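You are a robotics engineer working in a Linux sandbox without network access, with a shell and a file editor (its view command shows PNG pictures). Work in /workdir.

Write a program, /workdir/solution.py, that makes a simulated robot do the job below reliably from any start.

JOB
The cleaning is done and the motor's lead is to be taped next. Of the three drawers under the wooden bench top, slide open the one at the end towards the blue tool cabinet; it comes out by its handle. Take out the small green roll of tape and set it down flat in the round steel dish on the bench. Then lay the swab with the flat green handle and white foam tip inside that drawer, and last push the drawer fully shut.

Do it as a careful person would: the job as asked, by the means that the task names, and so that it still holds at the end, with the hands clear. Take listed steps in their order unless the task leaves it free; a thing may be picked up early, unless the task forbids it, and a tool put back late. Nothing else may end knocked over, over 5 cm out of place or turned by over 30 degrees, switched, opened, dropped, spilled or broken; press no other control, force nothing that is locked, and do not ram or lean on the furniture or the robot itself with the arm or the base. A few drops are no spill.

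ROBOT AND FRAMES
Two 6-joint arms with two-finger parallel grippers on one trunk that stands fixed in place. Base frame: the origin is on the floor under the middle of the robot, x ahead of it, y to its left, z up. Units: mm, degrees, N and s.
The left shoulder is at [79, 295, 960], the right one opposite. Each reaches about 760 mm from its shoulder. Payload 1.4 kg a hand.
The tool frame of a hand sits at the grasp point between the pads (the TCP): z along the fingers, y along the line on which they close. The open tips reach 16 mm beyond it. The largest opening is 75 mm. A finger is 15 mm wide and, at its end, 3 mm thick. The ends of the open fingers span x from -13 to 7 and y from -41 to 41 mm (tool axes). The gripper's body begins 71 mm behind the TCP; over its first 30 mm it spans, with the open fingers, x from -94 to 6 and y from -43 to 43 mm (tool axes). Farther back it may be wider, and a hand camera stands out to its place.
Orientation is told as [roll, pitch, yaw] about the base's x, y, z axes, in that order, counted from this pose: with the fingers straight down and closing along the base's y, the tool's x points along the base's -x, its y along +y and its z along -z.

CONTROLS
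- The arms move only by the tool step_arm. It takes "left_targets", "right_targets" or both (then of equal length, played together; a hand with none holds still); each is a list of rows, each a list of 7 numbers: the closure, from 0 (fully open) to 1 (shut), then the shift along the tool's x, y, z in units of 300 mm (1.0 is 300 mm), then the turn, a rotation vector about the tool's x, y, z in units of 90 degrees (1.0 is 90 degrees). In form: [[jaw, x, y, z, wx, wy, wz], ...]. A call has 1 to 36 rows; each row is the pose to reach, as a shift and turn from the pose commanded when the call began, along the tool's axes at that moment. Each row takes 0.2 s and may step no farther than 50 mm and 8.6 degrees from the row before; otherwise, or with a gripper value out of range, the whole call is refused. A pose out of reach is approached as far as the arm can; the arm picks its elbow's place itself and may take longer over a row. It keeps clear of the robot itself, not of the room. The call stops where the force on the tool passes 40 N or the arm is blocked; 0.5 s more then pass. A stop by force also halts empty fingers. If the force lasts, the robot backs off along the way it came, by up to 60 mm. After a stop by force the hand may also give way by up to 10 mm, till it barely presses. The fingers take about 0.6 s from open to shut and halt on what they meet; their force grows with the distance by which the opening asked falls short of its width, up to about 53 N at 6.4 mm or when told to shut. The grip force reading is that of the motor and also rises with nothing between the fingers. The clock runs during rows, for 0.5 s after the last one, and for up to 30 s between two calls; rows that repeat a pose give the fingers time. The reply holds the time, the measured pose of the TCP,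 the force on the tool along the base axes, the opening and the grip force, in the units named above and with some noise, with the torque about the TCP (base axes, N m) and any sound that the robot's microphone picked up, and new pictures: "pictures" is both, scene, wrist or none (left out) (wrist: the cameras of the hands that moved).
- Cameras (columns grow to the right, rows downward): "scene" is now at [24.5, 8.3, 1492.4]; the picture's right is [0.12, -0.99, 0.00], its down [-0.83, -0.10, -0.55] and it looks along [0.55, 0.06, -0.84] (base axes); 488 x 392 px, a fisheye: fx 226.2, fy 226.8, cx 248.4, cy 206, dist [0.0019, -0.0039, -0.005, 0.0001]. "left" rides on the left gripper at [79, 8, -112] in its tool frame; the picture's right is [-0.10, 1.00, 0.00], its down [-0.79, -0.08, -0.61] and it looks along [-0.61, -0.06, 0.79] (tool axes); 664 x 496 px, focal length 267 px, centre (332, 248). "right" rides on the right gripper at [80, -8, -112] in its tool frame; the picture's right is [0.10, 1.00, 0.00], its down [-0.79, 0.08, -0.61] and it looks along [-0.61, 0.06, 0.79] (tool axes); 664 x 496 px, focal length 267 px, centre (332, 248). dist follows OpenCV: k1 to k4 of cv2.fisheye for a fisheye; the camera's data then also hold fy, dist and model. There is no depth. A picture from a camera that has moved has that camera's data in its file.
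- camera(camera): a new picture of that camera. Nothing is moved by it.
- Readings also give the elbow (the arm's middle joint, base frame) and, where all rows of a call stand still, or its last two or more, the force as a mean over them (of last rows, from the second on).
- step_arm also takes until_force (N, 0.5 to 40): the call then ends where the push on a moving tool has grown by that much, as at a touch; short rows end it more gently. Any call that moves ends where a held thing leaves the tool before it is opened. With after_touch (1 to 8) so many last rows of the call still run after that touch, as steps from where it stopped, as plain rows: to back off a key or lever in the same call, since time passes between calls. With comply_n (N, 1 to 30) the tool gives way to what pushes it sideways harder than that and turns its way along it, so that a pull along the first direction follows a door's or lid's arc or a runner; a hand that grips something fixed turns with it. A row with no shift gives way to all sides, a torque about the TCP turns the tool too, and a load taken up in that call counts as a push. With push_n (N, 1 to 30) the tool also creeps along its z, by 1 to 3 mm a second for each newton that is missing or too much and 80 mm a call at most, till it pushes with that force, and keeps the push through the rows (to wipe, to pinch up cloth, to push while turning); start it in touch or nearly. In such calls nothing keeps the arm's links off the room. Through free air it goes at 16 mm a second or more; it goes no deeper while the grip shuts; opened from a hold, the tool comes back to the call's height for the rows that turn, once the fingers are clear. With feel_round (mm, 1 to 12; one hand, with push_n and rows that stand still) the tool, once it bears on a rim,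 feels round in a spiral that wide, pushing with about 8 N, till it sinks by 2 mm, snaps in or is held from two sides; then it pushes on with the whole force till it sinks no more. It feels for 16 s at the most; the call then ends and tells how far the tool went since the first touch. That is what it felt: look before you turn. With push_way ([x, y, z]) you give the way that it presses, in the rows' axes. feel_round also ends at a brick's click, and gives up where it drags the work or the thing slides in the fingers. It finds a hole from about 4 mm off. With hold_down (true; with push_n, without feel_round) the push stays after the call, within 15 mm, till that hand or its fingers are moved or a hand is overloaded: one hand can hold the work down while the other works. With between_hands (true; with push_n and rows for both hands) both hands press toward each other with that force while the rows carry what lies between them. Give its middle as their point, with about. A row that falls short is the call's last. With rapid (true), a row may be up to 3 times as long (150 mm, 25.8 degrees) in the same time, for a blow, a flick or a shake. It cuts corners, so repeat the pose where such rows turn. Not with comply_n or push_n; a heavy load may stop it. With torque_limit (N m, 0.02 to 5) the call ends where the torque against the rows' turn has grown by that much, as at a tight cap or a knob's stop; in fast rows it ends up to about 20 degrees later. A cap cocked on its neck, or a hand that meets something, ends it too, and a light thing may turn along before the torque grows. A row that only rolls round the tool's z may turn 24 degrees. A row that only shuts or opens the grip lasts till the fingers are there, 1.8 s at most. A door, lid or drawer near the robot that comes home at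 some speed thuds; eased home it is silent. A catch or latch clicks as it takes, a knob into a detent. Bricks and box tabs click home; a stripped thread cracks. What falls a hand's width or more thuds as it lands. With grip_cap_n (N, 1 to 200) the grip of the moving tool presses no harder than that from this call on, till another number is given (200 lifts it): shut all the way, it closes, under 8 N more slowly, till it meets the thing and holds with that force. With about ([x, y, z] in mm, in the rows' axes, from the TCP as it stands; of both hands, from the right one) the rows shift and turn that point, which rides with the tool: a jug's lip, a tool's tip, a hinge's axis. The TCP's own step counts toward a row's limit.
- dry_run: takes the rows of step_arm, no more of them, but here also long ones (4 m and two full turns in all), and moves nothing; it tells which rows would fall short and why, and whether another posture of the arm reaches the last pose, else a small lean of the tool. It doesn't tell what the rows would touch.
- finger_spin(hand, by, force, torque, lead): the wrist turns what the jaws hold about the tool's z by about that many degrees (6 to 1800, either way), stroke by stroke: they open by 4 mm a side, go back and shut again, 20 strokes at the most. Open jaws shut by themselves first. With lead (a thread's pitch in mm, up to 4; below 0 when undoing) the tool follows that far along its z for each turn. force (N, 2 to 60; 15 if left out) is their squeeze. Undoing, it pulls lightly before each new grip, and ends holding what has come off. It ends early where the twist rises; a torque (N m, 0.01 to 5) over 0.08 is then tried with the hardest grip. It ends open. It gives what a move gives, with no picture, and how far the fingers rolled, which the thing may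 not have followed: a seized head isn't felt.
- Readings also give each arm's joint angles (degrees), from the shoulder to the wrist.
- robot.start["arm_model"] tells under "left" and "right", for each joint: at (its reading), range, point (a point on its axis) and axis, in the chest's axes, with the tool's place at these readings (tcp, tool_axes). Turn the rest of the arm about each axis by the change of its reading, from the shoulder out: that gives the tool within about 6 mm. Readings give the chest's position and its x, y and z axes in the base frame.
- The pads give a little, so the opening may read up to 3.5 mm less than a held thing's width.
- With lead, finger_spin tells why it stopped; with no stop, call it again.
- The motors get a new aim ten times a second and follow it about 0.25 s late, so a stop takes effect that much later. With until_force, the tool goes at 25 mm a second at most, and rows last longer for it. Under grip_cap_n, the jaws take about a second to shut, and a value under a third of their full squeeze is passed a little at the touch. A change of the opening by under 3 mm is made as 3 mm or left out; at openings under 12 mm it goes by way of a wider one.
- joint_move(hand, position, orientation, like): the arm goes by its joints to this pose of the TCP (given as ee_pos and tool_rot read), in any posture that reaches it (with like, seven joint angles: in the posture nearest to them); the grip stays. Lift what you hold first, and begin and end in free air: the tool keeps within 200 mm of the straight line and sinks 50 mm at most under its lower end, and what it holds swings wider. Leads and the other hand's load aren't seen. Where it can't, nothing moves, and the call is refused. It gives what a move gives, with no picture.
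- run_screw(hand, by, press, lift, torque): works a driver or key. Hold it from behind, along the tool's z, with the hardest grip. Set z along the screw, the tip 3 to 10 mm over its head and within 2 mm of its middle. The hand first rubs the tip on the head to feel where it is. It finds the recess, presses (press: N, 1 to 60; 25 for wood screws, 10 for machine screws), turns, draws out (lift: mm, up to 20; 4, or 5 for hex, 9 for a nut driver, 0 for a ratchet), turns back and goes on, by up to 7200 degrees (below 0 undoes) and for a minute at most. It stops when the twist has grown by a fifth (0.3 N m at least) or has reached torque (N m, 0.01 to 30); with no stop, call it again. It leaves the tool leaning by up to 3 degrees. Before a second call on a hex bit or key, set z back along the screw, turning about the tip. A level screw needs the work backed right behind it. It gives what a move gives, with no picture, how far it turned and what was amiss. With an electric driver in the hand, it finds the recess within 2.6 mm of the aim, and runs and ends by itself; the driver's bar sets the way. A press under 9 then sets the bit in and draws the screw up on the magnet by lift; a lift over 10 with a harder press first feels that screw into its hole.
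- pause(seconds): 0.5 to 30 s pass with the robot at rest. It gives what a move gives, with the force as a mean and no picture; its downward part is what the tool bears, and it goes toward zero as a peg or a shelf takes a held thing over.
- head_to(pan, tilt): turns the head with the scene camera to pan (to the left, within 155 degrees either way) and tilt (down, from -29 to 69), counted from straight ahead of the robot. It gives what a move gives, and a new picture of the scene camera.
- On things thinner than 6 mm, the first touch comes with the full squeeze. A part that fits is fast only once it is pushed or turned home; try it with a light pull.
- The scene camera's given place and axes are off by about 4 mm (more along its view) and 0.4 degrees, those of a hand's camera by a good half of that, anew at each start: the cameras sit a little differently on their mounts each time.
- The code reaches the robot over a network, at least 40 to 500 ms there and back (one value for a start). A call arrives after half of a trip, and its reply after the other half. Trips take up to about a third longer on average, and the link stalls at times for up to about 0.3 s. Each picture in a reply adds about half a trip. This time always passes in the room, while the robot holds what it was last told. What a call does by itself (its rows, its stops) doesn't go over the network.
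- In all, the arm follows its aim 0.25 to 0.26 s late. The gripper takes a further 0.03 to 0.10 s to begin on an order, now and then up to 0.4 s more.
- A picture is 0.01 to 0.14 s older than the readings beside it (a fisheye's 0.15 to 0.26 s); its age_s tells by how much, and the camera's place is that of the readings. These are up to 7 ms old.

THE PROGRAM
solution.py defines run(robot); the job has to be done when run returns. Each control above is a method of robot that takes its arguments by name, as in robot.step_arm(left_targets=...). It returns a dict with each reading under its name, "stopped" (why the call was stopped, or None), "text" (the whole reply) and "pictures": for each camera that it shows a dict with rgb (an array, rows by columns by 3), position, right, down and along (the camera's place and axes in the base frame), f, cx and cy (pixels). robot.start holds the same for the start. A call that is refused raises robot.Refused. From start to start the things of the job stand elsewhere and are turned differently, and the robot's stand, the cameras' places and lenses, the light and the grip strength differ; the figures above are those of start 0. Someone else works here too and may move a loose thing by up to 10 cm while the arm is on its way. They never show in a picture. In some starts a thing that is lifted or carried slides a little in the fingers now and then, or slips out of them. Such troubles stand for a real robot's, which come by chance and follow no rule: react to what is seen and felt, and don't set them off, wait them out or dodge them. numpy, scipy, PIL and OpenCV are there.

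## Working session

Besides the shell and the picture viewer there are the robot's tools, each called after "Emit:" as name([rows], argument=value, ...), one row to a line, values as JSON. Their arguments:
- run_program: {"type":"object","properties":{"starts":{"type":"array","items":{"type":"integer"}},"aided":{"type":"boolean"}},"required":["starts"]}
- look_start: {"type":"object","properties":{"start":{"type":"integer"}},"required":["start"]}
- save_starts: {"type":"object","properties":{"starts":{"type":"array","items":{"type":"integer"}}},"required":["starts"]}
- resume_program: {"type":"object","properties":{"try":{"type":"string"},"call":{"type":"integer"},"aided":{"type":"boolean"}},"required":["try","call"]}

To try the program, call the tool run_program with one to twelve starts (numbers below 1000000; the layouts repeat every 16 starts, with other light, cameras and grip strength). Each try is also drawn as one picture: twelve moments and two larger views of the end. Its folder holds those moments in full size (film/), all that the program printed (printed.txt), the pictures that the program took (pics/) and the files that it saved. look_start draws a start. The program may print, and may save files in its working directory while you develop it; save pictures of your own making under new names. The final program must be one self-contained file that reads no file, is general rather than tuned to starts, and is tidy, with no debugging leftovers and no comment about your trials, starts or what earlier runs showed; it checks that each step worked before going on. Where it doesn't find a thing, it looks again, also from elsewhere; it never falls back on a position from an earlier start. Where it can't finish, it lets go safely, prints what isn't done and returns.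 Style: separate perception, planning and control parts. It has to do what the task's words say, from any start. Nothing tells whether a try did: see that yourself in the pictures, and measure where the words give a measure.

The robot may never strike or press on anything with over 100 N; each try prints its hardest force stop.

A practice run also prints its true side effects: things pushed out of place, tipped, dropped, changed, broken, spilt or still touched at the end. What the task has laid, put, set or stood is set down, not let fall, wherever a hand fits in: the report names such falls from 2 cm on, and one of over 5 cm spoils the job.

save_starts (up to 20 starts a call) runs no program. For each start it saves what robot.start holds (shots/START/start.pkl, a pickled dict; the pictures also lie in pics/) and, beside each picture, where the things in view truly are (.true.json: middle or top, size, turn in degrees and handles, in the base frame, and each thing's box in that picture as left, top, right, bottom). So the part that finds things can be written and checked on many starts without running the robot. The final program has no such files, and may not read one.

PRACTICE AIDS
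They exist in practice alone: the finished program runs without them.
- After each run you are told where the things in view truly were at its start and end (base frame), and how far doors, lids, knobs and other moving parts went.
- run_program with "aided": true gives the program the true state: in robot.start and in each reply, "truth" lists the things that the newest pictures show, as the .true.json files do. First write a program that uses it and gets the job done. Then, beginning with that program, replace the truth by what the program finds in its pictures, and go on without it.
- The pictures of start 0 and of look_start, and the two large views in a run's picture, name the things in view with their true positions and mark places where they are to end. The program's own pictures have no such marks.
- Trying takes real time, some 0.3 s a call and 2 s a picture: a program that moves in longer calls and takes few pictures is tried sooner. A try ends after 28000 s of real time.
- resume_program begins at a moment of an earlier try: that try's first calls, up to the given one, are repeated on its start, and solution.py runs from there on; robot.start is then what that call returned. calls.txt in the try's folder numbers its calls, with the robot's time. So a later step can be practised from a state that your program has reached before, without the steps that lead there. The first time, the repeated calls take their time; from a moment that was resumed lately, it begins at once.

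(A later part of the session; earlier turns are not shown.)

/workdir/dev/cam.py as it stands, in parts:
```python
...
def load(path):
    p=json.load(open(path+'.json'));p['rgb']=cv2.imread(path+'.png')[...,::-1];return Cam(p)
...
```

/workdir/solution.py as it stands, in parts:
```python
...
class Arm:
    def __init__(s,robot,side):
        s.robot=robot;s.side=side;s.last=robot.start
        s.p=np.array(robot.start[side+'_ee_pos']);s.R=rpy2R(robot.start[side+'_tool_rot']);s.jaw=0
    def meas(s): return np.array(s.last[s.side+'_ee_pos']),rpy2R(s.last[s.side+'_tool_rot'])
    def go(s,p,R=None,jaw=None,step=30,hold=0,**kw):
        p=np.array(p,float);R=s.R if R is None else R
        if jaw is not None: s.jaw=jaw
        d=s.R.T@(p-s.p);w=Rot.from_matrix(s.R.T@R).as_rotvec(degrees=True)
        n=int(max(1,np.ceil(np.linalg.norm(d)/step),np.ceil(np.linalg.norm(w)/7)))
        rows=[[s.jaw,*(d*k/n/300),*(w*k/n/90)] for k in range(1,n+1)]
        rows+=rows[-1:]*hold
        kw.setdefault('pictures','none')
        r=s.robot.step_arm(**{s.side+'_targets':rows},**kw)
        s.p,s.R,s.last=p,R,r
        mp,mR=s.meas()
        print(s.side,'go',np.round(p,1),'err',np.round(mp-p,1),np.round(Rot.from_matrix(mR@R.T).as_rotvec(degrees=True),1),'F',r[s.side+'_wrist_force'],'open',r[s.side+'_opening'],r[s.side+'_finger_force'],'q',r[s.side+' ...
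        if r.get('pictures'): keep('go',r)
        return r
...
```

View /workdir/v.png

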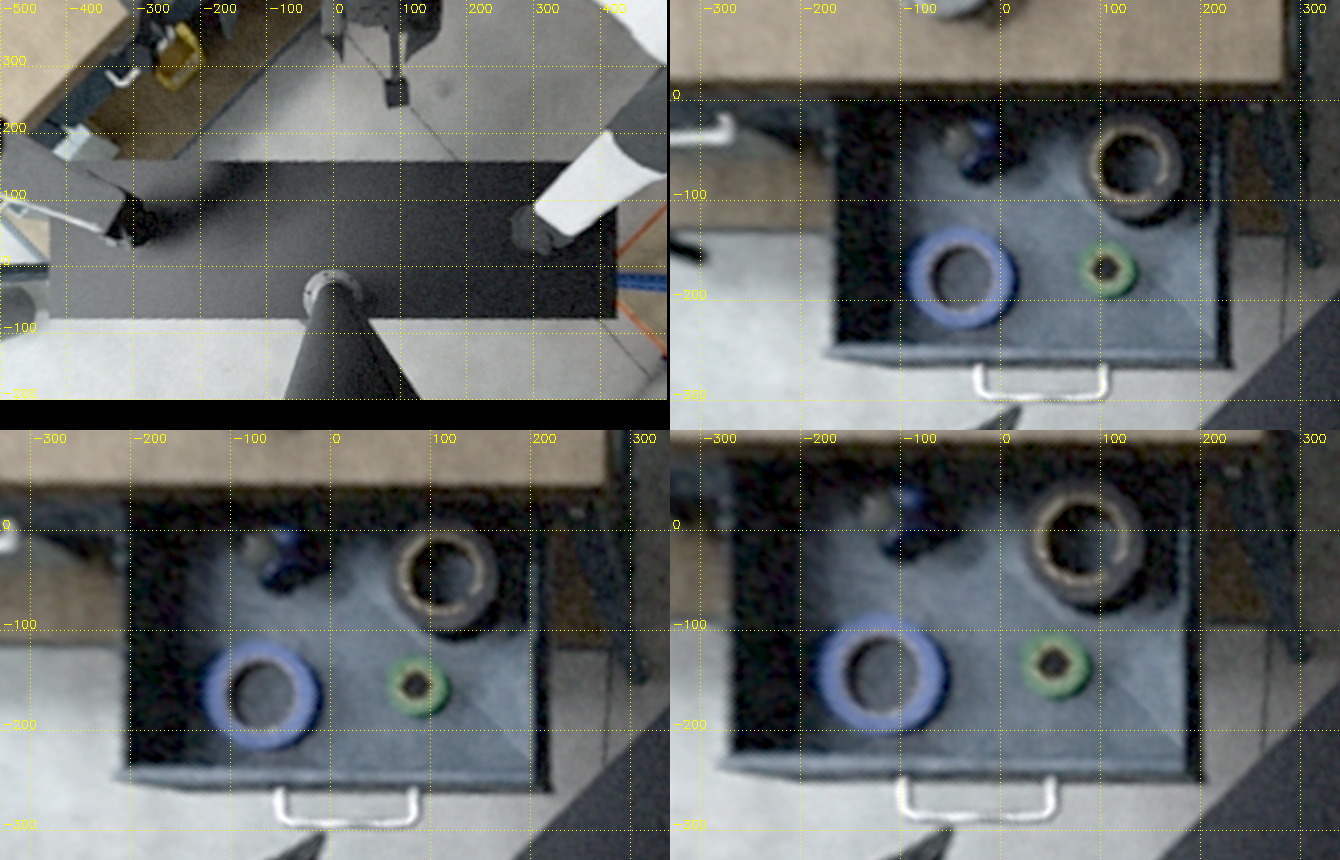

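```bash
mkdir -p /workdir/src; cd /workdir; cat > src/10_base.py <<'EOF'
"""Open the bench drawer nearest the blue cabinet, put its green tape in the steel dish,
lay the green swab in the drawer and shut it.

Parts: geometry, robot model, perception, planning, control and the job itself.
Lengths are in mm and angles in degrees, in the robot's base frame unless noted.
"""
from dataclasses import dataclass, field, replace
from itertools import product

import cv2
import numpy as np
from scipy import ndimage, optimize
from scipy.spatial.transform import Rotation

# ======================================================================================
# The furniture and the things of the job
# ======================================================================================
# Bench frame: the origin lies under the middle of the shut drawer's handle, u runs along
# the bench's front to the right of someone facing it, and v runs into the bench.

BENCH_TOP, BENCH_UNDERSIDE = 800.0, 760.0
BENCH_LENGTH, BENCH_DEPTH = 1400.0, 700.0
BENCH_EDGE = 20.0            # v of the top's front edge
BENCH_CLEAR_DEPTH = 440.0    # v beyond which tall equipment stands
DRAWER_PITCH = 421.0         # from one drawer's middle to the next
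DRAWER_FRONT, DRAWER_PANEL = 38.0, 16.0
DRAWER_HALF, DRAWER_INNER_HALF = 208.0, 196.0
DRAWER_BOTTOM, DRAWER_FLOOR, DRAWER_RIM = 625.0, 667.5, 756.0
HANDLE_Z, HANDLE_HALF, HANDLE_RADIUS = 705.0, 68.0, 6.0

TAPE_RADIUS, TAPE_HOLE, TAPE_HEIGHT = 31.0, 16.0, 19.0
DISH_RADIUS, DISH_FLOOR_RADIUS, DISH_HEIGHT, DISH_FLOOR = 55.0, 46.0, 27.0, 2.0
SWAB_LENGTH, SWAB_TIP_LENGTH, SWAB_WIDTH, SWAB_HEIGHT = 125.0, 28.0, 11.0, 6.0

SIDES = ("left", "right")
UP = np.array([0.0, 0.0, 1.0])


class Setback(Exception):
    """A step did not work out."""


# ======================================================================================
# Geometry
# ======================================================================================

def unit(vector):
    vector = np.asarray(vector, float)
    return vector / np.linalg.norm(vector, axis=-1, keepdims=True)


def turn(axis, angle):
    """Rotation matrices about the x, y or z axis; angle may be an array."""
    angle = np.radians(np.asarray(angle, float))
    i = "xyz".index(axis)
    j, k = (i + 1) % 3, (i + 2) % 3
    matrix = np.zeros(angle.shape + (3, 3))
    matrix[..., i, i] = 1
    matrix[..., j, j] = matrix[..., k, k] = np.cos(angle)
    matrix[..., k, j] = np.sin(angle)
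    matrix[..., j, k] = -np.sin(angle)
    return matrix


def direction(heading):
    """The level unit vector with this heading."""
    return turn("z", heading)[..., 0]


def heading_of(vector):
    return np.degrees(np.arctan2(vector[..., 1], vector[..., 0]))


def wrap(angle, period=360.0):
    return (angle + period / 2) % period - period / 2


def rotation_vector(matrix):
    return Rotation.from_matrix(matrix).as_rotvec(degrees=True)


def rotation_matrix(vector):
    return Rotation.from_rotvec(vector, degrees=True).as_matrix()


FINGERS_DOWN = np.diag([-1.0, 1.0, -1.0])


def tool_axes(heading, tilt):
    """Fingers that close on a level line and lean from straight down towards the heading."""
    return turn("z", heading) @ turn("y", -np.asarray(tilt, float)) @ FINGERS_DOWN


@dataclass(frozen=True)
class Pose:
    position: np.ndarray
    axes: np.ndarray

    def shifted(self, shift):
        return Pose(self.position + shift, self.axes)

    def backed(self, distance):
        return self.shifted(-distance * self.axes[:, 2])

    def towards(self, other, fractions):
        """Positions and axes on the straight way to another pose."""
        fractions = np.asarray(fractions, float)[:, None]
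        spin = rotation_vector(self.axes.T @ other.axes)
        return (self.position + fractions * (other.position - self.position),
                self.axes @ rotation_matrix(fractions * spin))

    def gap(self, other):
        """Distance and angle to another pose."""
        return (np.linalg.norm(other.position - self.position),
                np.linalg.norm(rotation_vector(self.axes.T @ other.axes)))


@dataclass(frozen=True)
class Bench:
    """Where the bench stands, told by the drawer of the job."""
    origin: np.ndarray
    heading: float      # of v
    end: int = 1        # the drawer is at the right (1) or the left (-1) end

    @property
    def axes(self):
        return turn("z", self.heading - 90.0)

    @property
    def inward(self):
        return direction(self.heading)

    @property
    def span(self):
        """u of the top's left and right ends."""
        middle = -self.end * DRAWER_PITCH
        return middle - BENCH_LENGTH / 2, middle + BENCH_LENGTH / 2

    def to_base(self, points):
        return np.asarray(points, float) @ self.axes.T + self.origin

    def to_bench(self, points):
        return (np.asarray(points, float) - self.origin) @ self.axes

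    def handle(self, opened):
        return self.to_base([0.0, -opened, HANDLE_Z])


# ======================================================================================
# Robot model
# ======================================================================================
# A posture is [azimuth, shoulder, elbow, wrist pitch, wrist yaw, roll], with the same
# senses for both arms.

SHOULDER = {"left": np.array([60.0, 300.0, 960.0]), "right": np.array([60.0, -300.0, 960.0])}
SHOULDER_OFFSET, UPPER_ARM, ELBOW_OFFSET, FOREARM, WRIST_LINK = 20.0, 264.0, 60.0, 245.0, 74.0
WRIST_TO_TCP = np.array([44.0, 0.0, 166.3])
POSTURE_MIN = np.array([-148.0, -88.0, 2.0, -88.0, -88.0, -118.0])
POSTURE_MAX = np.array([148.0, 118.0, 175.0, 88.0, 88.0, 118.0])
FULL_OPENING, FINGERTIP = 75.0, 16.0
PLATE = (np.array([-80.0, -425.0, 840.0]), np.array([160.0, 425.0, 872.0]))
MAST_AT, MAST_RADIUS, STAND_RADIUS = np.array([-30.0, 0.0]), 45.0, 70.0


def arm_frames(side, postures):
    """Joint centres, TCP and tool axes for postures (N, 6)."""
    azimuth, shoulder, elbow, pitch, yaw, roll = np.atleast_2d(postures).T
    radial = direction(azimuth)

    def along(angle):
        angle = np.radians(angle)[:, None]
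        return np.sin(angle) * radial + np.cos(angle) * UP

    lean = shoulder + elbow + pitch
    joints = {"shoulder": SHOULDER[side] + SHOULDER_OFFSET * radial}
    joints["elbow"] = joints["shoulder"] + UPPER_ARM * along(shoulder)
    joints["crook"] = joints["elbow"] + ELBOW_OFFSET * along(shoulder + elbow - 90)
    joints["pitch"] = joints["crook"] + FOREARM * along(shoulder + elbow)
    joints["wrist"] = joints["pitch"] + WRIST_LINK * along(lean)
    joints["motor"] = joints["wrist"] + 55.0 * along(lean - 90)
    axes = turn("z", azimuth) @ turn("y", lean) @ turn("x", -yaw) @ turn("z", roll)
    return joints, joints["wrist"] + axes @ WRIST_TO_TCP, axes


def pose_at(side, posture):
    _, positions, axes = arm_frames(side, posture)
    return Pose(positions[0], axes[0])


def solve_postures(side, positions, axes):
    """Postures for TCP poses, and the room left to the limits (below 0: out of reach)."""
    positions = np.atleast_2d(positions)
    axes = np.broadcast_to(axes, (len(positions), 3, 3))
    wrist = positions - axes @ WRIST_TO_TCP - SHOULDER[side]
    azimuth = heading_of(wrist)
    local = turn("z", -azimuth) @ axes
    yaw = np.degrees(np.arcsin(np.clip(local[:, 1, 2], -1, 1)))
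    lean = np.degrees(np.arctan2(local[:, 0, 2], local[:, 2, 2]))
    rest = turn("x", yaw) @ turn("y", -lean) @ local
    roll = heading_of(rest[:, :, 0])
    out = (np.hypot(wrist[:, 0], wrist[:, 1]) - SHOULDER_OFFSET
           - WRIST_LINK * np.sin(np.radians(lean)))
    up = wrist[:, 2] - WRIST_LINK * np.cos(np.radians(lean))
    span, lower = np.hypot(out, up), np.hypot(FOREARM, ELBOW_OFFSET)
    bend = np.arccos(np.clip((span**2 - UPPER_ARM**2 - lower**2) / (2 * UPPER_ARM * lower), -1, 1))
    shoulder = np.degrees(np.arctan2(out, up)
                          - np.arctan2(lower * np.sin(bend), UPPER_ARM + lower * np.cos(bend)))
    elbow = np.degrees(bend + np.arctan2(ELBOW_OFFSET, FOREARM))
    postures = np.stack([azimuth, shoulder, elbow, wrap(lean - shoulder - elbow), yaw, roll], 1)
    to_limits = np.minimum(postures - POSTURE_MIN, POSTURE_MAX - postures).min(1)
    return postures, np.minimum(2.0 * to_limits, UPPER_ARM + lower - span)


def posture_for(side, pose):
    return solve_postures(side, pose.position, pose.axes)[0][0]


def finger_balls(opening):
    """Balls (x, y, z, radius) in the tool frame along the edges of both fingers."""
    balls = []
    for rise in (2, 7, 13, 19, 26, 34, 44, 58, 74):
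        thickness = 3.0 + 0.28 * rise
        radius = 1.5 + 0.04 * rise
        front, back = 6.0 - radius, -5.0 - 0.9 * rise + radius
        outline = ((front, radius), (front, thickness - radius), (back, radius),
                   ((front + back) / 2, 0.7 * thickness - radius))
        balls += [(x, sign * (opening / 2 + y), FINGERTIP - rise, radius)
                  for x, y in outline for sign in (-1, 1)]
    return np.array(balls)


def hand_balls(side):
    """Balls in the tool frame for the gripper's body and its camera."""
    camera_y = 8.0 if side == "left" else -8.0
    balls = [(x, y, -86.0, 18.0) for x in (-78, -44, -10) for y in (-32, 0, 32)]
    balls += [(-44.0, 0.0, z, 34.0) for z in (-112, -138)]
    balls += [(x, camera_y, -122.0, 11.0) for x in (5, 25, 45, 62)]
    balls += [(85.0, camera_y, -120.0, 20.0)]
    return np.array(balls)


def arm_balls(joints):
    """Centres (N, M, 3) and radii of balls along the links; the upper arm comes first."""
    links = (("shoulder", "elbow", 6, 38.0), ("crook", "pitch", 7, 34.0),
             ("pitch", "motor", 2, 40.0), ("wrist", "motor", 2, 34.0))
    centres, radii = [], []
    for start, end, count, radius in links:
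        share = np.linspace(0, 1, count)[:, None]
        centres.append(joints[start][:, None] * (1 - share) + joints[end][:, None] * share)
        radii += [radius] * count
    return np.concatenate(centres, 1), np.array(radii)


def place_balls(balls, positions, axes):
    return positions[:, None] + balls[:, :3] @ np.swapaxes(axes, 1, 2), balls[:, 3]


def body_balls(side, posture, opening=FULL_OPENING):
    """All balls of one arm in one posture."""
    joints, position, axes = arm_frames(side, posture)
    links, link_radii = arm_balls(joints)
    tool = np.vstack([hand_balls(side), finger_balls(opening)])
    hand, hand_radii = place_balls(tool, position, axes)
    return np.vstack([links[0], hand[0]]), np.concatenate([link_radii, hand_radii])

EOF
cat > src/30_plan.py <<'EOF'

# ======================================================================================
# Planning: clearances and paths
# ======================================================================================

def box_distance(points, low, high):
    low, high = np.asarray(low, float), np.asarray(high, float)
    excess = np.abs(points - (low + high) / 2) - (high - low) / 2
    return np.linalg.norm(np.maximum(excess, 0), axis=-1) + np.minimum(excess.max(-1), 0)


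def column_distance(sideways, above):
    """Distance to an upright body, from the distances to its side and to its top."""
    return (np.hypot(np.maximum(sideways, 0), np.maximum(above, 0))
            + np.minimum(np.maximum(sideways, above), 0))


def radial_distance(points, centre):
    return np.hypot(points[..., 0] - centre[0], points[..., 1] - centre[1])


@dataclass(frozen=True)
class World:
    """What an arm has to keep clear of."""
    postures: dict
    bench: Bench = None
    opened: float = 0.0
    clutter: tuple = ()
    dish: np.ndarray = None

    def furniture_distance(self, points, handle=True):
        """Distance to the bench and its drawers, leaving out the surfaces to work on."""
        local = self.bench.to_bench(points)
        left, right = self.bench.span
        front = DRAWER_FRONT - self.opened
        back = BENCH_EDGE + BENCH_DEPTH
        boxes = [([left, BENCH_EDGE, BENCH_UNDERSIDE], [right, back, BENCH_TOP]),
                 ([left + 20, DRAWER_FRONT, 0], [right - 20, back, BENCH_UNDERSIDE]),
                 ([left, BENCH_CLEAR_DEPTH, 0], [right, back, 1300])]
        bars = [(-self.bench.end * DRAWER_PITCH * k, 0.0) for k in (1, 2)]
        bars += [(0.0, -self.opened)] if handle else []
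        boxes += [([u - HANDLE_HALF - 6, v - 6, HANDLE_Z - 6],
                   [u + HANDLE_HALF + 6, v + DRAWER_FRONT, HANDLE_Z + 6]) for u, v in bars]
        if self.opened > 0:
            outer, inner, low = DRAWER_HALF, DRAWER_INNER_HALF, DRAWER_BOTTOM
            boxes += [([-outer, front, low], [outer, front + DRAWER_PANEL, DRAWER_RIM]),
                      ([-outer, front, low], [-inner, DRAWER_FRONT, DRAWER_RIM]),
                      ([inner, front, low], [outer, DRAWER_FRONT, DRAWER_RIM]),
                      ([-outer, front, low], [outer, DRAWER_FRONT, DRAWER_FLOOR])]
        return np.min([box_distance(local, *box) for box in boxes], 0)

    def things_distance(self, points):
        distance = np.full(points.shape[:-1], np.inf)
        for patch in self.clutter:
            distance = np.minimum(distance, patch.distance(points))
        if self.dish is not None:
            rise = np.clip((points[..., 2] - BENCH_TOP) / DISH_HEIGHT, 0, 1)
            wall = DISH_FLOOR_RADIUS + rise * (DISH_RADIUS - DISH_FLOOR_RADIUS)
            distance = np.minimum(distance, column_distance(
                np.abs(radial_distance(points, self.dish) - wall) - 1,
                points[..., 2] - BENCH_TOP - DISH_HEIGHT))
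        return distance

    def robot_distance(self, side, points):
        """Distance to the trunk and to the other arm."""
        other = SIDES[side == "left"]
        distances = [box_distance(points, *PLATE),
                     radial_distance(points, MAST_AT) - MAST_RADIUS,
                     column_distance(radial_distance(points, (0, 0)) - STAND_RADIUS,
                                     points[..., 2] - PLATE[0][2])]
        distances += [column_distance(radial_distance(points, base) - 50.0,
                                      np.abs(points[..., 2] - 930.0) - 70.0)
                      for base in SHOULDER.values()]
        centres, radii = body_balls(other, self.postures[other])
        large = radii > 4.0
        centres, radii = centres[large], np.maximum(radii[large], 20.0)
        squares = ((points**2).sum(-1)[..., None] - 2 * points @ centres.T + (centres**2).sum(-1))
        distances.append((np.sqrt(np.maximum(squares, 0)) - radii - 10.0).min(-1))
        return np.min(distances, 0)

    def clearances(self, side, postures, opening=FULL_OPENING, load=None, handle=True):
        """Least distances of the arm, of the fingers and of a held thing to anything else."""
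        joints, positions, axes = arm_frames(side, postures)
        links, link_radii = arm_balls(joints)
        hand, hand_radii = place_balls(hand_balls(side), positions, axes)
        body = np.concatenate([links[:, 3:], hand], 1)
        body_radii = np.concatenate([link_radii[3:], hand_radii])
        far, far_radii = body[:, 10:], body_radii[10:]
        to_upper_arm = (np.linalg.norm(far[:, :, None] - links[:, None, :6], axis=-1)
                        - far_radii[:, None] - link_radii[:6]).min((1, 2))

        def least(points, radii, with_handle=True):
            distance = np.minimum(self.robot_distance(side, points), self.things_distance(points))
            if self.bench is not None:
                distance = np.minimum(distance, self.furniture_distance(points, with_handle))
            return (distance - radii).min(1)

        arm = np.minimum(least(body, body_radii), to_upper_arm)
        fingers = least(*place_balls(finger_balls(opening), positions, axes), handle)
        held = np.full(len(arm), np.inf)
        if load is not None:
            held = least(*place_balls(load, positions, axes))
        return arm, fingers, held


@dataclass(frozen=True)
class Router:
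    """Finds clear ways for one arm."""
    world: World
    side: str
    opening: float = FULL_OPENING
    load: np.ndarray = None
    margin: float = 25.0

    def clearance(self, postures):
        return np.min(self.world.clearances(self.side, postures, self.opening, self.load), 0)

    @staticmethod
    def between(start, end):
        count = int(np.abs(end - start).max() / 2.0) + 2
        return np.linspace(start, end, count)

    def is_clear(self, path, ends):
        """Whether a path keeps the margin; next to its ends it may be as tight as they are."""
        needed = np.full(len(path), self.margin)
        for posture, room in ends:
            away = np.abs(path - posture).max(1)
            needed = np.minimum(needed, room - 3.0 + 0.5 * away)
        return bool(np.all(self.clearance(path) >= needed))

    def straight(self, poses):
        """Postures along straight lines through poses, or None where one is out of reach."""
        parts = []
        for start, end in zip(poses, poses[1:]):
            distance, angle = start.gap(end)
            count = int(max(distance / 10.0, angle / 2.0)) + 2
            postures, room = solve_postures(self.side, *start.towards(end, np.linspace(0, 1, count)))
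            if room[1:-1].min(initial=1.0) < 0 or np.abs(np.diff(postures, axis=0)).max() > 20:
                return None
            parts.append(postures)
        return np.vstack(parts)

    def route(self, start, goal):
        """A path of postures: straight for the tool if it can be, else a detour."""
        ends = [(posture, self.clearance(posture)[0]) for posture in (start, goal)]
        first, last = pose_at(self.side, start), pose_at(self.side, goal)
        level = max(first.position[2], last.position[2])
        for lift in (None, 0.0, 50.0, 120.0):
            raised = [] if lift is None else [
                pose.shifted(UP * (level + lift - pose.position[2])) for pose in (first, last)]
            path = self.straight([first, *raised, last])
            if path is not None and self.is_clear(path, ends):
                return path
            corners = [start, *(posture_for(self.side, pose) for pose in raised), goal]
            corners = np.clip(corners, POSTURE_MIN + 1, POSTURE_MAX - 1)
            path = np.vstack([self.between(a, b) for a, b in zip(corners, corners[1:])])
            if self.is_clear(path, ends):
                return path
        return self.detour(start, goal, ends)

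    def detour(self, start, goal, ends):
        """Grows a tree from each end until they meet, then cuts the corners."""
        random = np.random.default_rng(0)
        low = np.maximum(np.minimum(start, goal) - 50, POSTURE_MIN + 4)
        high = np.minimum(np.maximum(start, goal) + 50, POSTURE_MAX - 4)
        low[2] = max(low[2], 25.0)
        trees = [[[start]], [[goal]]]

        def nearest(tree, posture):
            return min(tree, key=lambda branch: np.linalg.norm(branch[-1] - posture))

        def joins(a, b):
            return self.is_clear(self.between(a, b), ends)

        for count in range(900):
            grown, other = trees[count % 2], trees[1 - count % 2]
            aim = random.uniform(low, high)
            branch = nearest(grown, aim)
            step = branch[-1] + unit(aim - branch[-1]) * random.uniform(8.0, 45.0)
            step = np.clip(step, low, high)
            if not joins(branch[-1], step):
                continue
            grown.append(branch + [step])
            opposite = nearest(other, step)
            if joins(step, opposite[-1]):
                corners = branch + [step] + opposite[::-1]
                return self.shortened(corners[::-1] if count % 2 else corners, joins, random)
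        return None

    def shortened(self, corners, joins, random):
        path = np.vstack([self.between(a, b) for a, b in zip(corners, corners[1:])])
        for _ in range(60):
            i, j = np.sort(random.integers(0, len(path), 2))
            if j - i > 2 and joins(path[i], path[j]):
                path = np.vstack([path[:i], self.between(path[i], path[j]), path[j + 1:]])
        return path


# ======================================================================================
# Planning: the drawer
# ======================================================================================

HANDLE_OPENING, HANDLE_BACK_OFF = 44.0, 45.0


@dataclass(frozen=True)
class HandleGrip:
    side: str
    axes: np.ndarray
    travel: float

    def pose(self, bench, opened):
        return Pose(bench.handle(opened) + 3.0 * self.axes[:, 2], self.axes)


def plan_handle_grips(world, travels):
    """Grips on the handle that can pull it out and let go of it, the best first."""
    bench = world.bench
    choices = np.array(list(product(range(35, 80, 5), (-90, 90), range(-50, 51, 10))), float)
    tilt, roll, swing = choices.T
    axes = tool_axes(bench.heading, tilt) @ turn("z", roll) @ turn("y", swing)
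    ranked = []
    for side, travel in product(SIDES, travels):
        corners = bench.to_base([[u, DRAWER_FRONT - travel, 0] for u in (-DRAWER_HALF, DRAWER_HALF)])
        if radial_distance(np.linspace(*corners, 9), (0, 0)).min() < STAND_RADIUS + 40:
            continue
        score = np.full(len(axes), np.inf)
        stations = [(share * travel, 0.0) for share in (0, 0.25, 0.5, 0.75, 1)]
        for opened, back in stations + [(0.0, HANDLE_BACK_OFF), (travel, HANDLE_BACK_OFF)]:
            positions = bench.handle(opened) + (3.0 - back) * axes[:, :, 2]
            postures, room = solve_postures(side, positions, axes)
            live = (room > 6.0) & (score > 0)
            score[~live] = -1.0
            if live.any():
                arm, fingers, _ = replace(world, opened=opened).clearances(
                    side, postures[live], HANDLE_OPENING, handle=False)
                score[live] = np.min([score[live], room[live], arm - 10.0, 6.0 * fingers], 0)
        merit = (np.minimum(score, 25.0) - 0.15 * np.abs(swing) - 0.3 * np.abs(tilt - 60)
                 + 0.25 * travel)
        ranked += [(merit[k], HandleGrip(side, axes[k], travel)) for k in np.flatnonzero(score > 0)]
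    return [grip for _, grip in sorted(ranked, key=lambda entry: -entry[0])]

EOF
cat > src/50_control.py <<'EOF'

# ======================================================================================
# Control
# ======================================================================================

PARKED = {"left": np.array([100.0, 8.0, 92.0, 76.0, 0.0, 0.0]),
          "right": np.array([-100.0, 8.0, 92.0, 76.0, 0.0, 0.0])}


class Arm:
    """One arm: turns poses into rows and keeps track of what it was told and where it is."""

    def __init__(self, robot, side):
        self.robot, self.side = robot, side
        self.reply = robot.start
        self.command = self.pose
        self.opening_asked = FULL_OPENING

    def reading(self, name):
        return self.reply[f"{self.side}_{name}"]

    @property
    def pose(self):
        angles = Rotation.from_euler("xyz", self.reading("tool_rot"), degrees=True)
        return Pose(np.array(self.reading("ee_pos")), angles.as_matrix() @ FINGERS_DOWN)

    @property
    def posture(self):
        return posture_for(self.side, self.pose)

    def rows(self, poses):
        closure = float(np.clip(1 - self.opening_asked / FULL_OPENING, 0, 1))
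        back = self.command.axes.T
        return [[closure, *map(float, back @ (pose.position - self.command.position) / 300.0),
                 *map(float, rotation_vector(back @ pose.axes) / 90.0)] for pose in poses]

    def send(self, poses, **options):
        """One call through these poses. Returns whether it ran to its end."""
        options.setdefault("pictures", "none")
        self.reply = self.robot.step_arm(**{f"{self.side}_targets": self.rows(poses)}, **options)
        whole = not self.reply["stopped"] and "out of reach" not in self.reply["text"]
        self.command = poses[-1] if whole else self.pose
        return whole

    def follow(self, poses, **options):
        """Goes through poses, a row each, in as few calls as may be."""
        while poses:
            count = min(36, len(poses))
            while count > 1 and max(self.command.gap(pose)[1] for pose in poses[:count]) > 150:
                count -= 1
            if not self.send(poses[:count], **options):
                return False
            poses = poses[count:]
        return True

    def slide(self, goal, step=20.0, **options):
        """Moves the command on a straight line."""
        distance, angle = self.command.gap(goal)
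        count = int(max(distance / step, angle / 6.0)) + 1
        line = self.command.towards(goal, np.arange(1, count + 1) / count)
        return self.follow([Pose(*pair) for pair in zip(*line)], **options)

    def travel(self, path, step=36.0):
        """Follows a path of postures, starting and ending gently."""
        path = np.vstack([posture_for(self.side, self.command), path[1:]])
        _, positions, axes = arm_frames(self.side, path)
        shifts = np.linalg.norm(np.diff(positions, axis=0), axis=1) / step
        turns = np.linalg.norm(rotation_vector(np.swapaxes(axes[:-1], 1, 2) @ axes[1:]), axis=1)
        swings = np.abs(np.diff(path, axis=0)).max(1)
        progress = np.append(0, np.cumsum(np.max([shifts, turns / 7.5, swings / 9.0], 0) + 1e-9))
        paces = np.ones(int(progress[-1]) + 3)
        paces[[0, -1]] = 0.4
        marks = np.cumsum(paces) / paces.sum() * progress[-1]
        rows = np.stack([np.interp(marks, progress, joint) for joint in path.T], 1)
        _, positions, axes = arm_frames(self.side, rows)
        return self.follow([Pose(*pair) for pair in zip(positions, axes)])

    def settle(self, goal, within=1.5, tries=4):
        """Corrects the command until the arm reads the goal."""
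        for _ in range(tries):
            miss = goal.position - self.pose.position
            if np.linalg.norm(miss) < within:
                return
            if not self.slide(self.command.shifted(miss)):
                return

    def set_opening(self, opening, rows=2, **options):
        self.opening_asked = opening
        self.send([self.command] * rows, **options)

EOF
cat > dev/build.sh <<'EOF'
#!/bin/bash
# usage: build.sh [extra dev file]
cd /workdir; cat src/*.py $@ > solution.py; cat src/*.py > dev/sol.py
EOF
chmod +x dev/build.sh; dev/build.sh
cat > dev/layouts.py <<'EOF'
import json,pickle,numpy as np
def truth(i):
    th={}
    for c in ['scene','left','right']:
        for t in json.load(open(f'/workdir/shots/{i}/pics/000_{c}.true.json'))['things']: th[t['name']]=t
    return th
def start(i): return pickle.load(open(f'/workdir/shots/{i}/start.pkl','rb'))
def bench_of(th,S):
    d=th['right bench drawer'];h=np.array(d['handles'][0]);a=np.array(d['axis']);a/=np.linalg.norm(a);h=h-a*d['now'];h[2]=0
    return S.Bench(h,float(S.heading_of(-a)))
EOF
cat > dev/t2.py <<'EOF'
import sys,time;sys.path.insert(0,'dev')
import sol as S;from layouts import *
np.set_printoptions(precision=1,suppress=True)
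for i in range(16):
    b=bench_of(truth(i),S);w=S.World(S.PARKED,b);t=time.time()
    G=S.plan_handle_grips(w,(300,270,240));t=time.time()-t
    g=G[0];r=S.Router(w,g.side,44)
    t1=time.time();p=r.route(S.PARKED[g.side],S.posture_for(g.side,g.pose(b,0).backed(45)))
    r2=S.Router(S.replace(w,opened=g.travel),g.side,44);p2=r2.route(S.posture_for(g.side,g.pose(b,g.travel).backed(45)),S.PARKED[g.side])
    print(i,len(G),g.side,g.travel,b.axes.T@g.axes[:,2]*100,round(t,2),None if p is None else len(p),None if p2 is None else len(p2),round(time.time()-t1,2),S.posture_for(g.side,g.pose(b,0)),S.posture_for(g.side,g.pose(b,g.travel)))
print(S.pose_at('left',S.PARKED['left']))
EOF
python3 dev/t2.py
```

```text
0 145 left 300 [ 50.   70.9 -49.7] 1.55 83 111 3.64 [-29.4  73.4  80.2 -27.2  33.3  48.7] [-64.3  76.1  66.3  11.9  56.6  10.6]
1 97 left 300 [  0.   86.6 -50. ] 0.6 61 42 0.09 [ 10.2  61.2 121.7 -47.6 -45.3 -54.3] [ 64.1  61.3 111.6  36.7 -54.9  34.8]
2 110 left 300 [ 17.4  85.3 -49.2] 1.26 59 52 0.15 [-17.2  72.2  90.2 -36.2 -33.5 -73.7] [ 18.2  58.3 143.2 -46.5 -57.1 -34.7]
3 145 right 300 [  0.   81.9 -57.4] 1.44 62 70 0.13 [ 22.4  73.5  79.7 -26.   18.3  76.6] [ -5.3  57.6 146.5 -66.5  39.1  55.4]
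4 145 left 300 [ 50.   70.9 -49.7] 0.81 83 111 2.34 [-29.4  73.4  80.2 -27.2  33.3  48.7] [-64.3  76.1  66.3  11.9  56.6  10.6]
5 52 left 300 [ 17.4  85.3 -49.2] 0.62 64 41 0.71 [-10.   64.6 115.2 -50.4 -39.1 -68.3] [ 42.7  56.7 138.1   1.1 -59.2  12.5]
6 74 left 300 [ 64.3  66.3 -38.3] 0.36 87 99 0.22 [ -1.7  65.8 117.5 -61.6  43.   46.9] [-40.1  77.5  66.4  26.5  67.1  -9.9]
7 68 right 300 [  0.   86.6 -50. ] 0.48 66 79 0.07 [ 29.5  94.3  36.8 -10.1  13.4 -97.9] [  13.6   63.2  136.   -75.1   26.8 -107. ]
8 126 left 300 [ 34.2  85.2 -39.7] 0.96 61 61 0.89 [-22.7  81.9  72.7 -33.5 -39.8 -78. ] [  4.   65.5 140.  -62.7 -60.1 -50.2]
9 94 right 300 [ 17.4  85.3 -49.2] 0.46 86 63 0.07 [ 10.1  84.7  57.4 -20.4  20.2  72.2] [-19.9  60.7 124.  -51.2  44.3  50.8]
10 145 left 300 [ 50.   70.9 -49.7] 0.59 83 111 1.98 [-29.4  73.4  80.2 -27.2  33.3  48.7] [-64.3  76.1  66.3  11.9  56.6  10.6]
11 110 left 300 [ 17.4  85.3 -49.2] 0.8 59 52 0.12 [-17.2  72.2  90.2 -36.2 -33.5 -73.7] [ 18.2  58.3 143.2 -46.5 -57.1 -34.7]
12 112 left 300 [  0.   86.6 -50. ] 0.59 64 49 0.76 [-10.7  67.5 103.2 -45.7 -29.2 -71.2] [ 33.2  55.9 142.3 -37.9 -57.9 -22.8]
13 52 left 300 [ 17.4  85.3 -49.2] 0.56 64 41 0.76 [-10.   64.6 115.2 -50.4 -39.1 -68.3] [ 42.7  56.7 138.1   1.1 -59.2  12.5]
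14 110 left 300 [ 17.4  85.3 -49.2] 0.82 59 52 0.1 [-17.2  72.2  90.2 -36.2 -33.5 -73.7] [ 18.2  58.3 143.2 -46.5 -57.1 -34.7]
15 39 left 300 [ 34.2  85.2 -39.7] 0.65 65 51 0.9 [-17.4  71.6 103.5 -51.4 -44.2 -74.1] [ 26.   61.5 141.7 -16.7 -66.4  -1.9]
Pose(position=array([ 11.2, 577. , 995.2]), axes=array([[ 0.2, -1. , -0. ],
       [-1. , -0.2,  0.1],
       [-0.1,  0. , -1. ]]))
```

```bash
cd /workdir; cat > dev/spy.py <<'EOF'

import pickle as _pickle, time as _time
class Spy:
    """dev only: logs calls and keeps pictures"""
    def __init__(s, robot, hide=False):
        s._r=robot; s.start=robot.start; s.Refused=robot.Refused; s.log=[('start',{},robot.start)]; s.n=0; s.tag=''; s.truth={}
        s._t(robot.start)
    def _t(s,r):
        for t in r.get('truth',[]) or []: s.truth[t['name']]=t
    def __getattr__(s,name):
        f=getattr(s._r,name)
        def call(**kw):
            r=f(**kw); s.n+=1; s._t(r)
            if name=='step_arm':
                sd='left' if 'left_targets' in kw else 'right'
                ex={k:v for k,v in kw.items() if not k.endswith('targets') and v!='none'}
                note=[l for l in r['text'].split('\n') if ':' not in l or len(l.split(':')[0])>24 and 'joints allow' not in l or l.startswith(('sound','heard'))]
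                print(f"#{s.n} t={r['time_s']} {sd[0]} n={len(kw[sd+'_targets'])} p={r[sd+'_ee_pos']} F={r[sd+'_wrist_force']} o={r[sd+'_opening']} g={r[sd+'_finger_force']}",ex or '',r['stopped'] or '',note or '')
            else: print(f"#{s.n} {name} {({k:v for k,v in kw.items() if not k.endswith('targets')})}", r['text'][:200] if name=='dry_run' else '')
            s.log.append((s.tag or name,dict(kw,n=s.n),r))
            return r
        return call
    def save(s):
        _pickle.dump(s.log,open('log.pkl','wb'))
EOF
cat > dev/survey.py <<'EOF'

def run(robot):
    robot=Spy(robot)
    try: survey(robot)
    finally: robot.save()
def survey(robot):
    np.set_printoptions(precision=1,suppress=True)
    arms={s:Arm(robot,s) for s in SIDES}
    d=robot.truth['right bench drawer'];h=np.array(d['handles'][0]);a=unit(d['axis']);h[2]=0
    bench=Bench(h,float(heading_of(-a)));st=dict(opened=0.0)
    def world(): return World({s:arms[s].posture for s in SIDES},bench,st['opened'])
    def go(side,q,opening=75):
        A=arms[side];p=Router(world(),side,opening).route(A.posture,q)
        if p is None: raise Setback('no route')
        if not A.travel(p): raise Setback('travel')
    for s in sorted(SIDES,key=lambda s:-abs(arms[s].posture[0]-PARKED[s][0])*0): go(s,PARKED[s])
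    robot.tag='survey'
    for pan in (-75,0,75): robot.head_to(pan=pan,tilt=45)
    robot.tag='handle_scene'
    robot.head_to(pan=float(heading_of(h)),tilt=52)
    g=plan_handle_grips(world(),(300,270))[0];A=arms[g.side]
    A.opening_asked=44
    pre=g.pose(bench,0).backed(45)
    go(g.side,posture_for(g.side,pre),44);A.settle(pre)
    robot.tag='handle_pre';robot.camera(camera=g.side)
    A.slide(A.command.backed(-45),step=12);A.settle(g.pose(bench,0))
    robot.tag='handle_at';robot.camera(camera=g.side)
    A.set_opening(0,rows=4)
    p0=A.pose.position
    A.slide(A.command.shifted(-bench.inward*g.travel),step=15)
    st['opened']=float((p0-A.pose.position)@bench.inward);print('opened',st)
    A.set_opening(44,rows=3)
    A.slide(A.command.backed(45),step=15)
    go(g.side,PARKED[g.side],44)
    robot.tag='drawer_scene'
    robot.head_to(pan=float(heading_of(bench.handle(150))),tilt=58)
    print('TRUTH',robot.truth)
    for name in ('insulating tape','steel parts dish','foam swab'):
        c=np.array(robot.truth[name]['centre']);best=None
        for side in SIDES:
            for tilt in range(0,61,10):
                for off in (0,-25,25,-50,50,-80,80):
                    hd=heading_of(c-SHOULDER[side])+off
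                    if name=='foam swab': hd=hd+wrap(robot.truth[name]['yaw']-hd,180)
                    R=tool_axes(hd,tilt);P=Pose(c+UP*45,R).backed(45)
                    q,room=solve_postures(side,P.position,R)
                    cl=Router(world(),side).clearance(q)[0]
                    if room[0]>6 and cl>15:
                        cost=tilt+abs(off)*.1
                        if best is None or cost<best[0]: best=(cost,side,q[0],P)
        if best is None: print('no view',name);continue
        _,side,q,P=best;A=arms[side];A.opening_asked=75
        for s in SIDES:
            if s!=side and np.abs(arms[s].posture-PARKED[s]).max()>10: go(s,PARKED[s])
        go(side,q);A.settle(P)
        robot.tag='view '+name;robot.camera(camera=side)
        print('VIEW',name,side,best[0])
EOF
dev/build.sh dev/spy.py dev/survey.py
```

```text
(no output)
```

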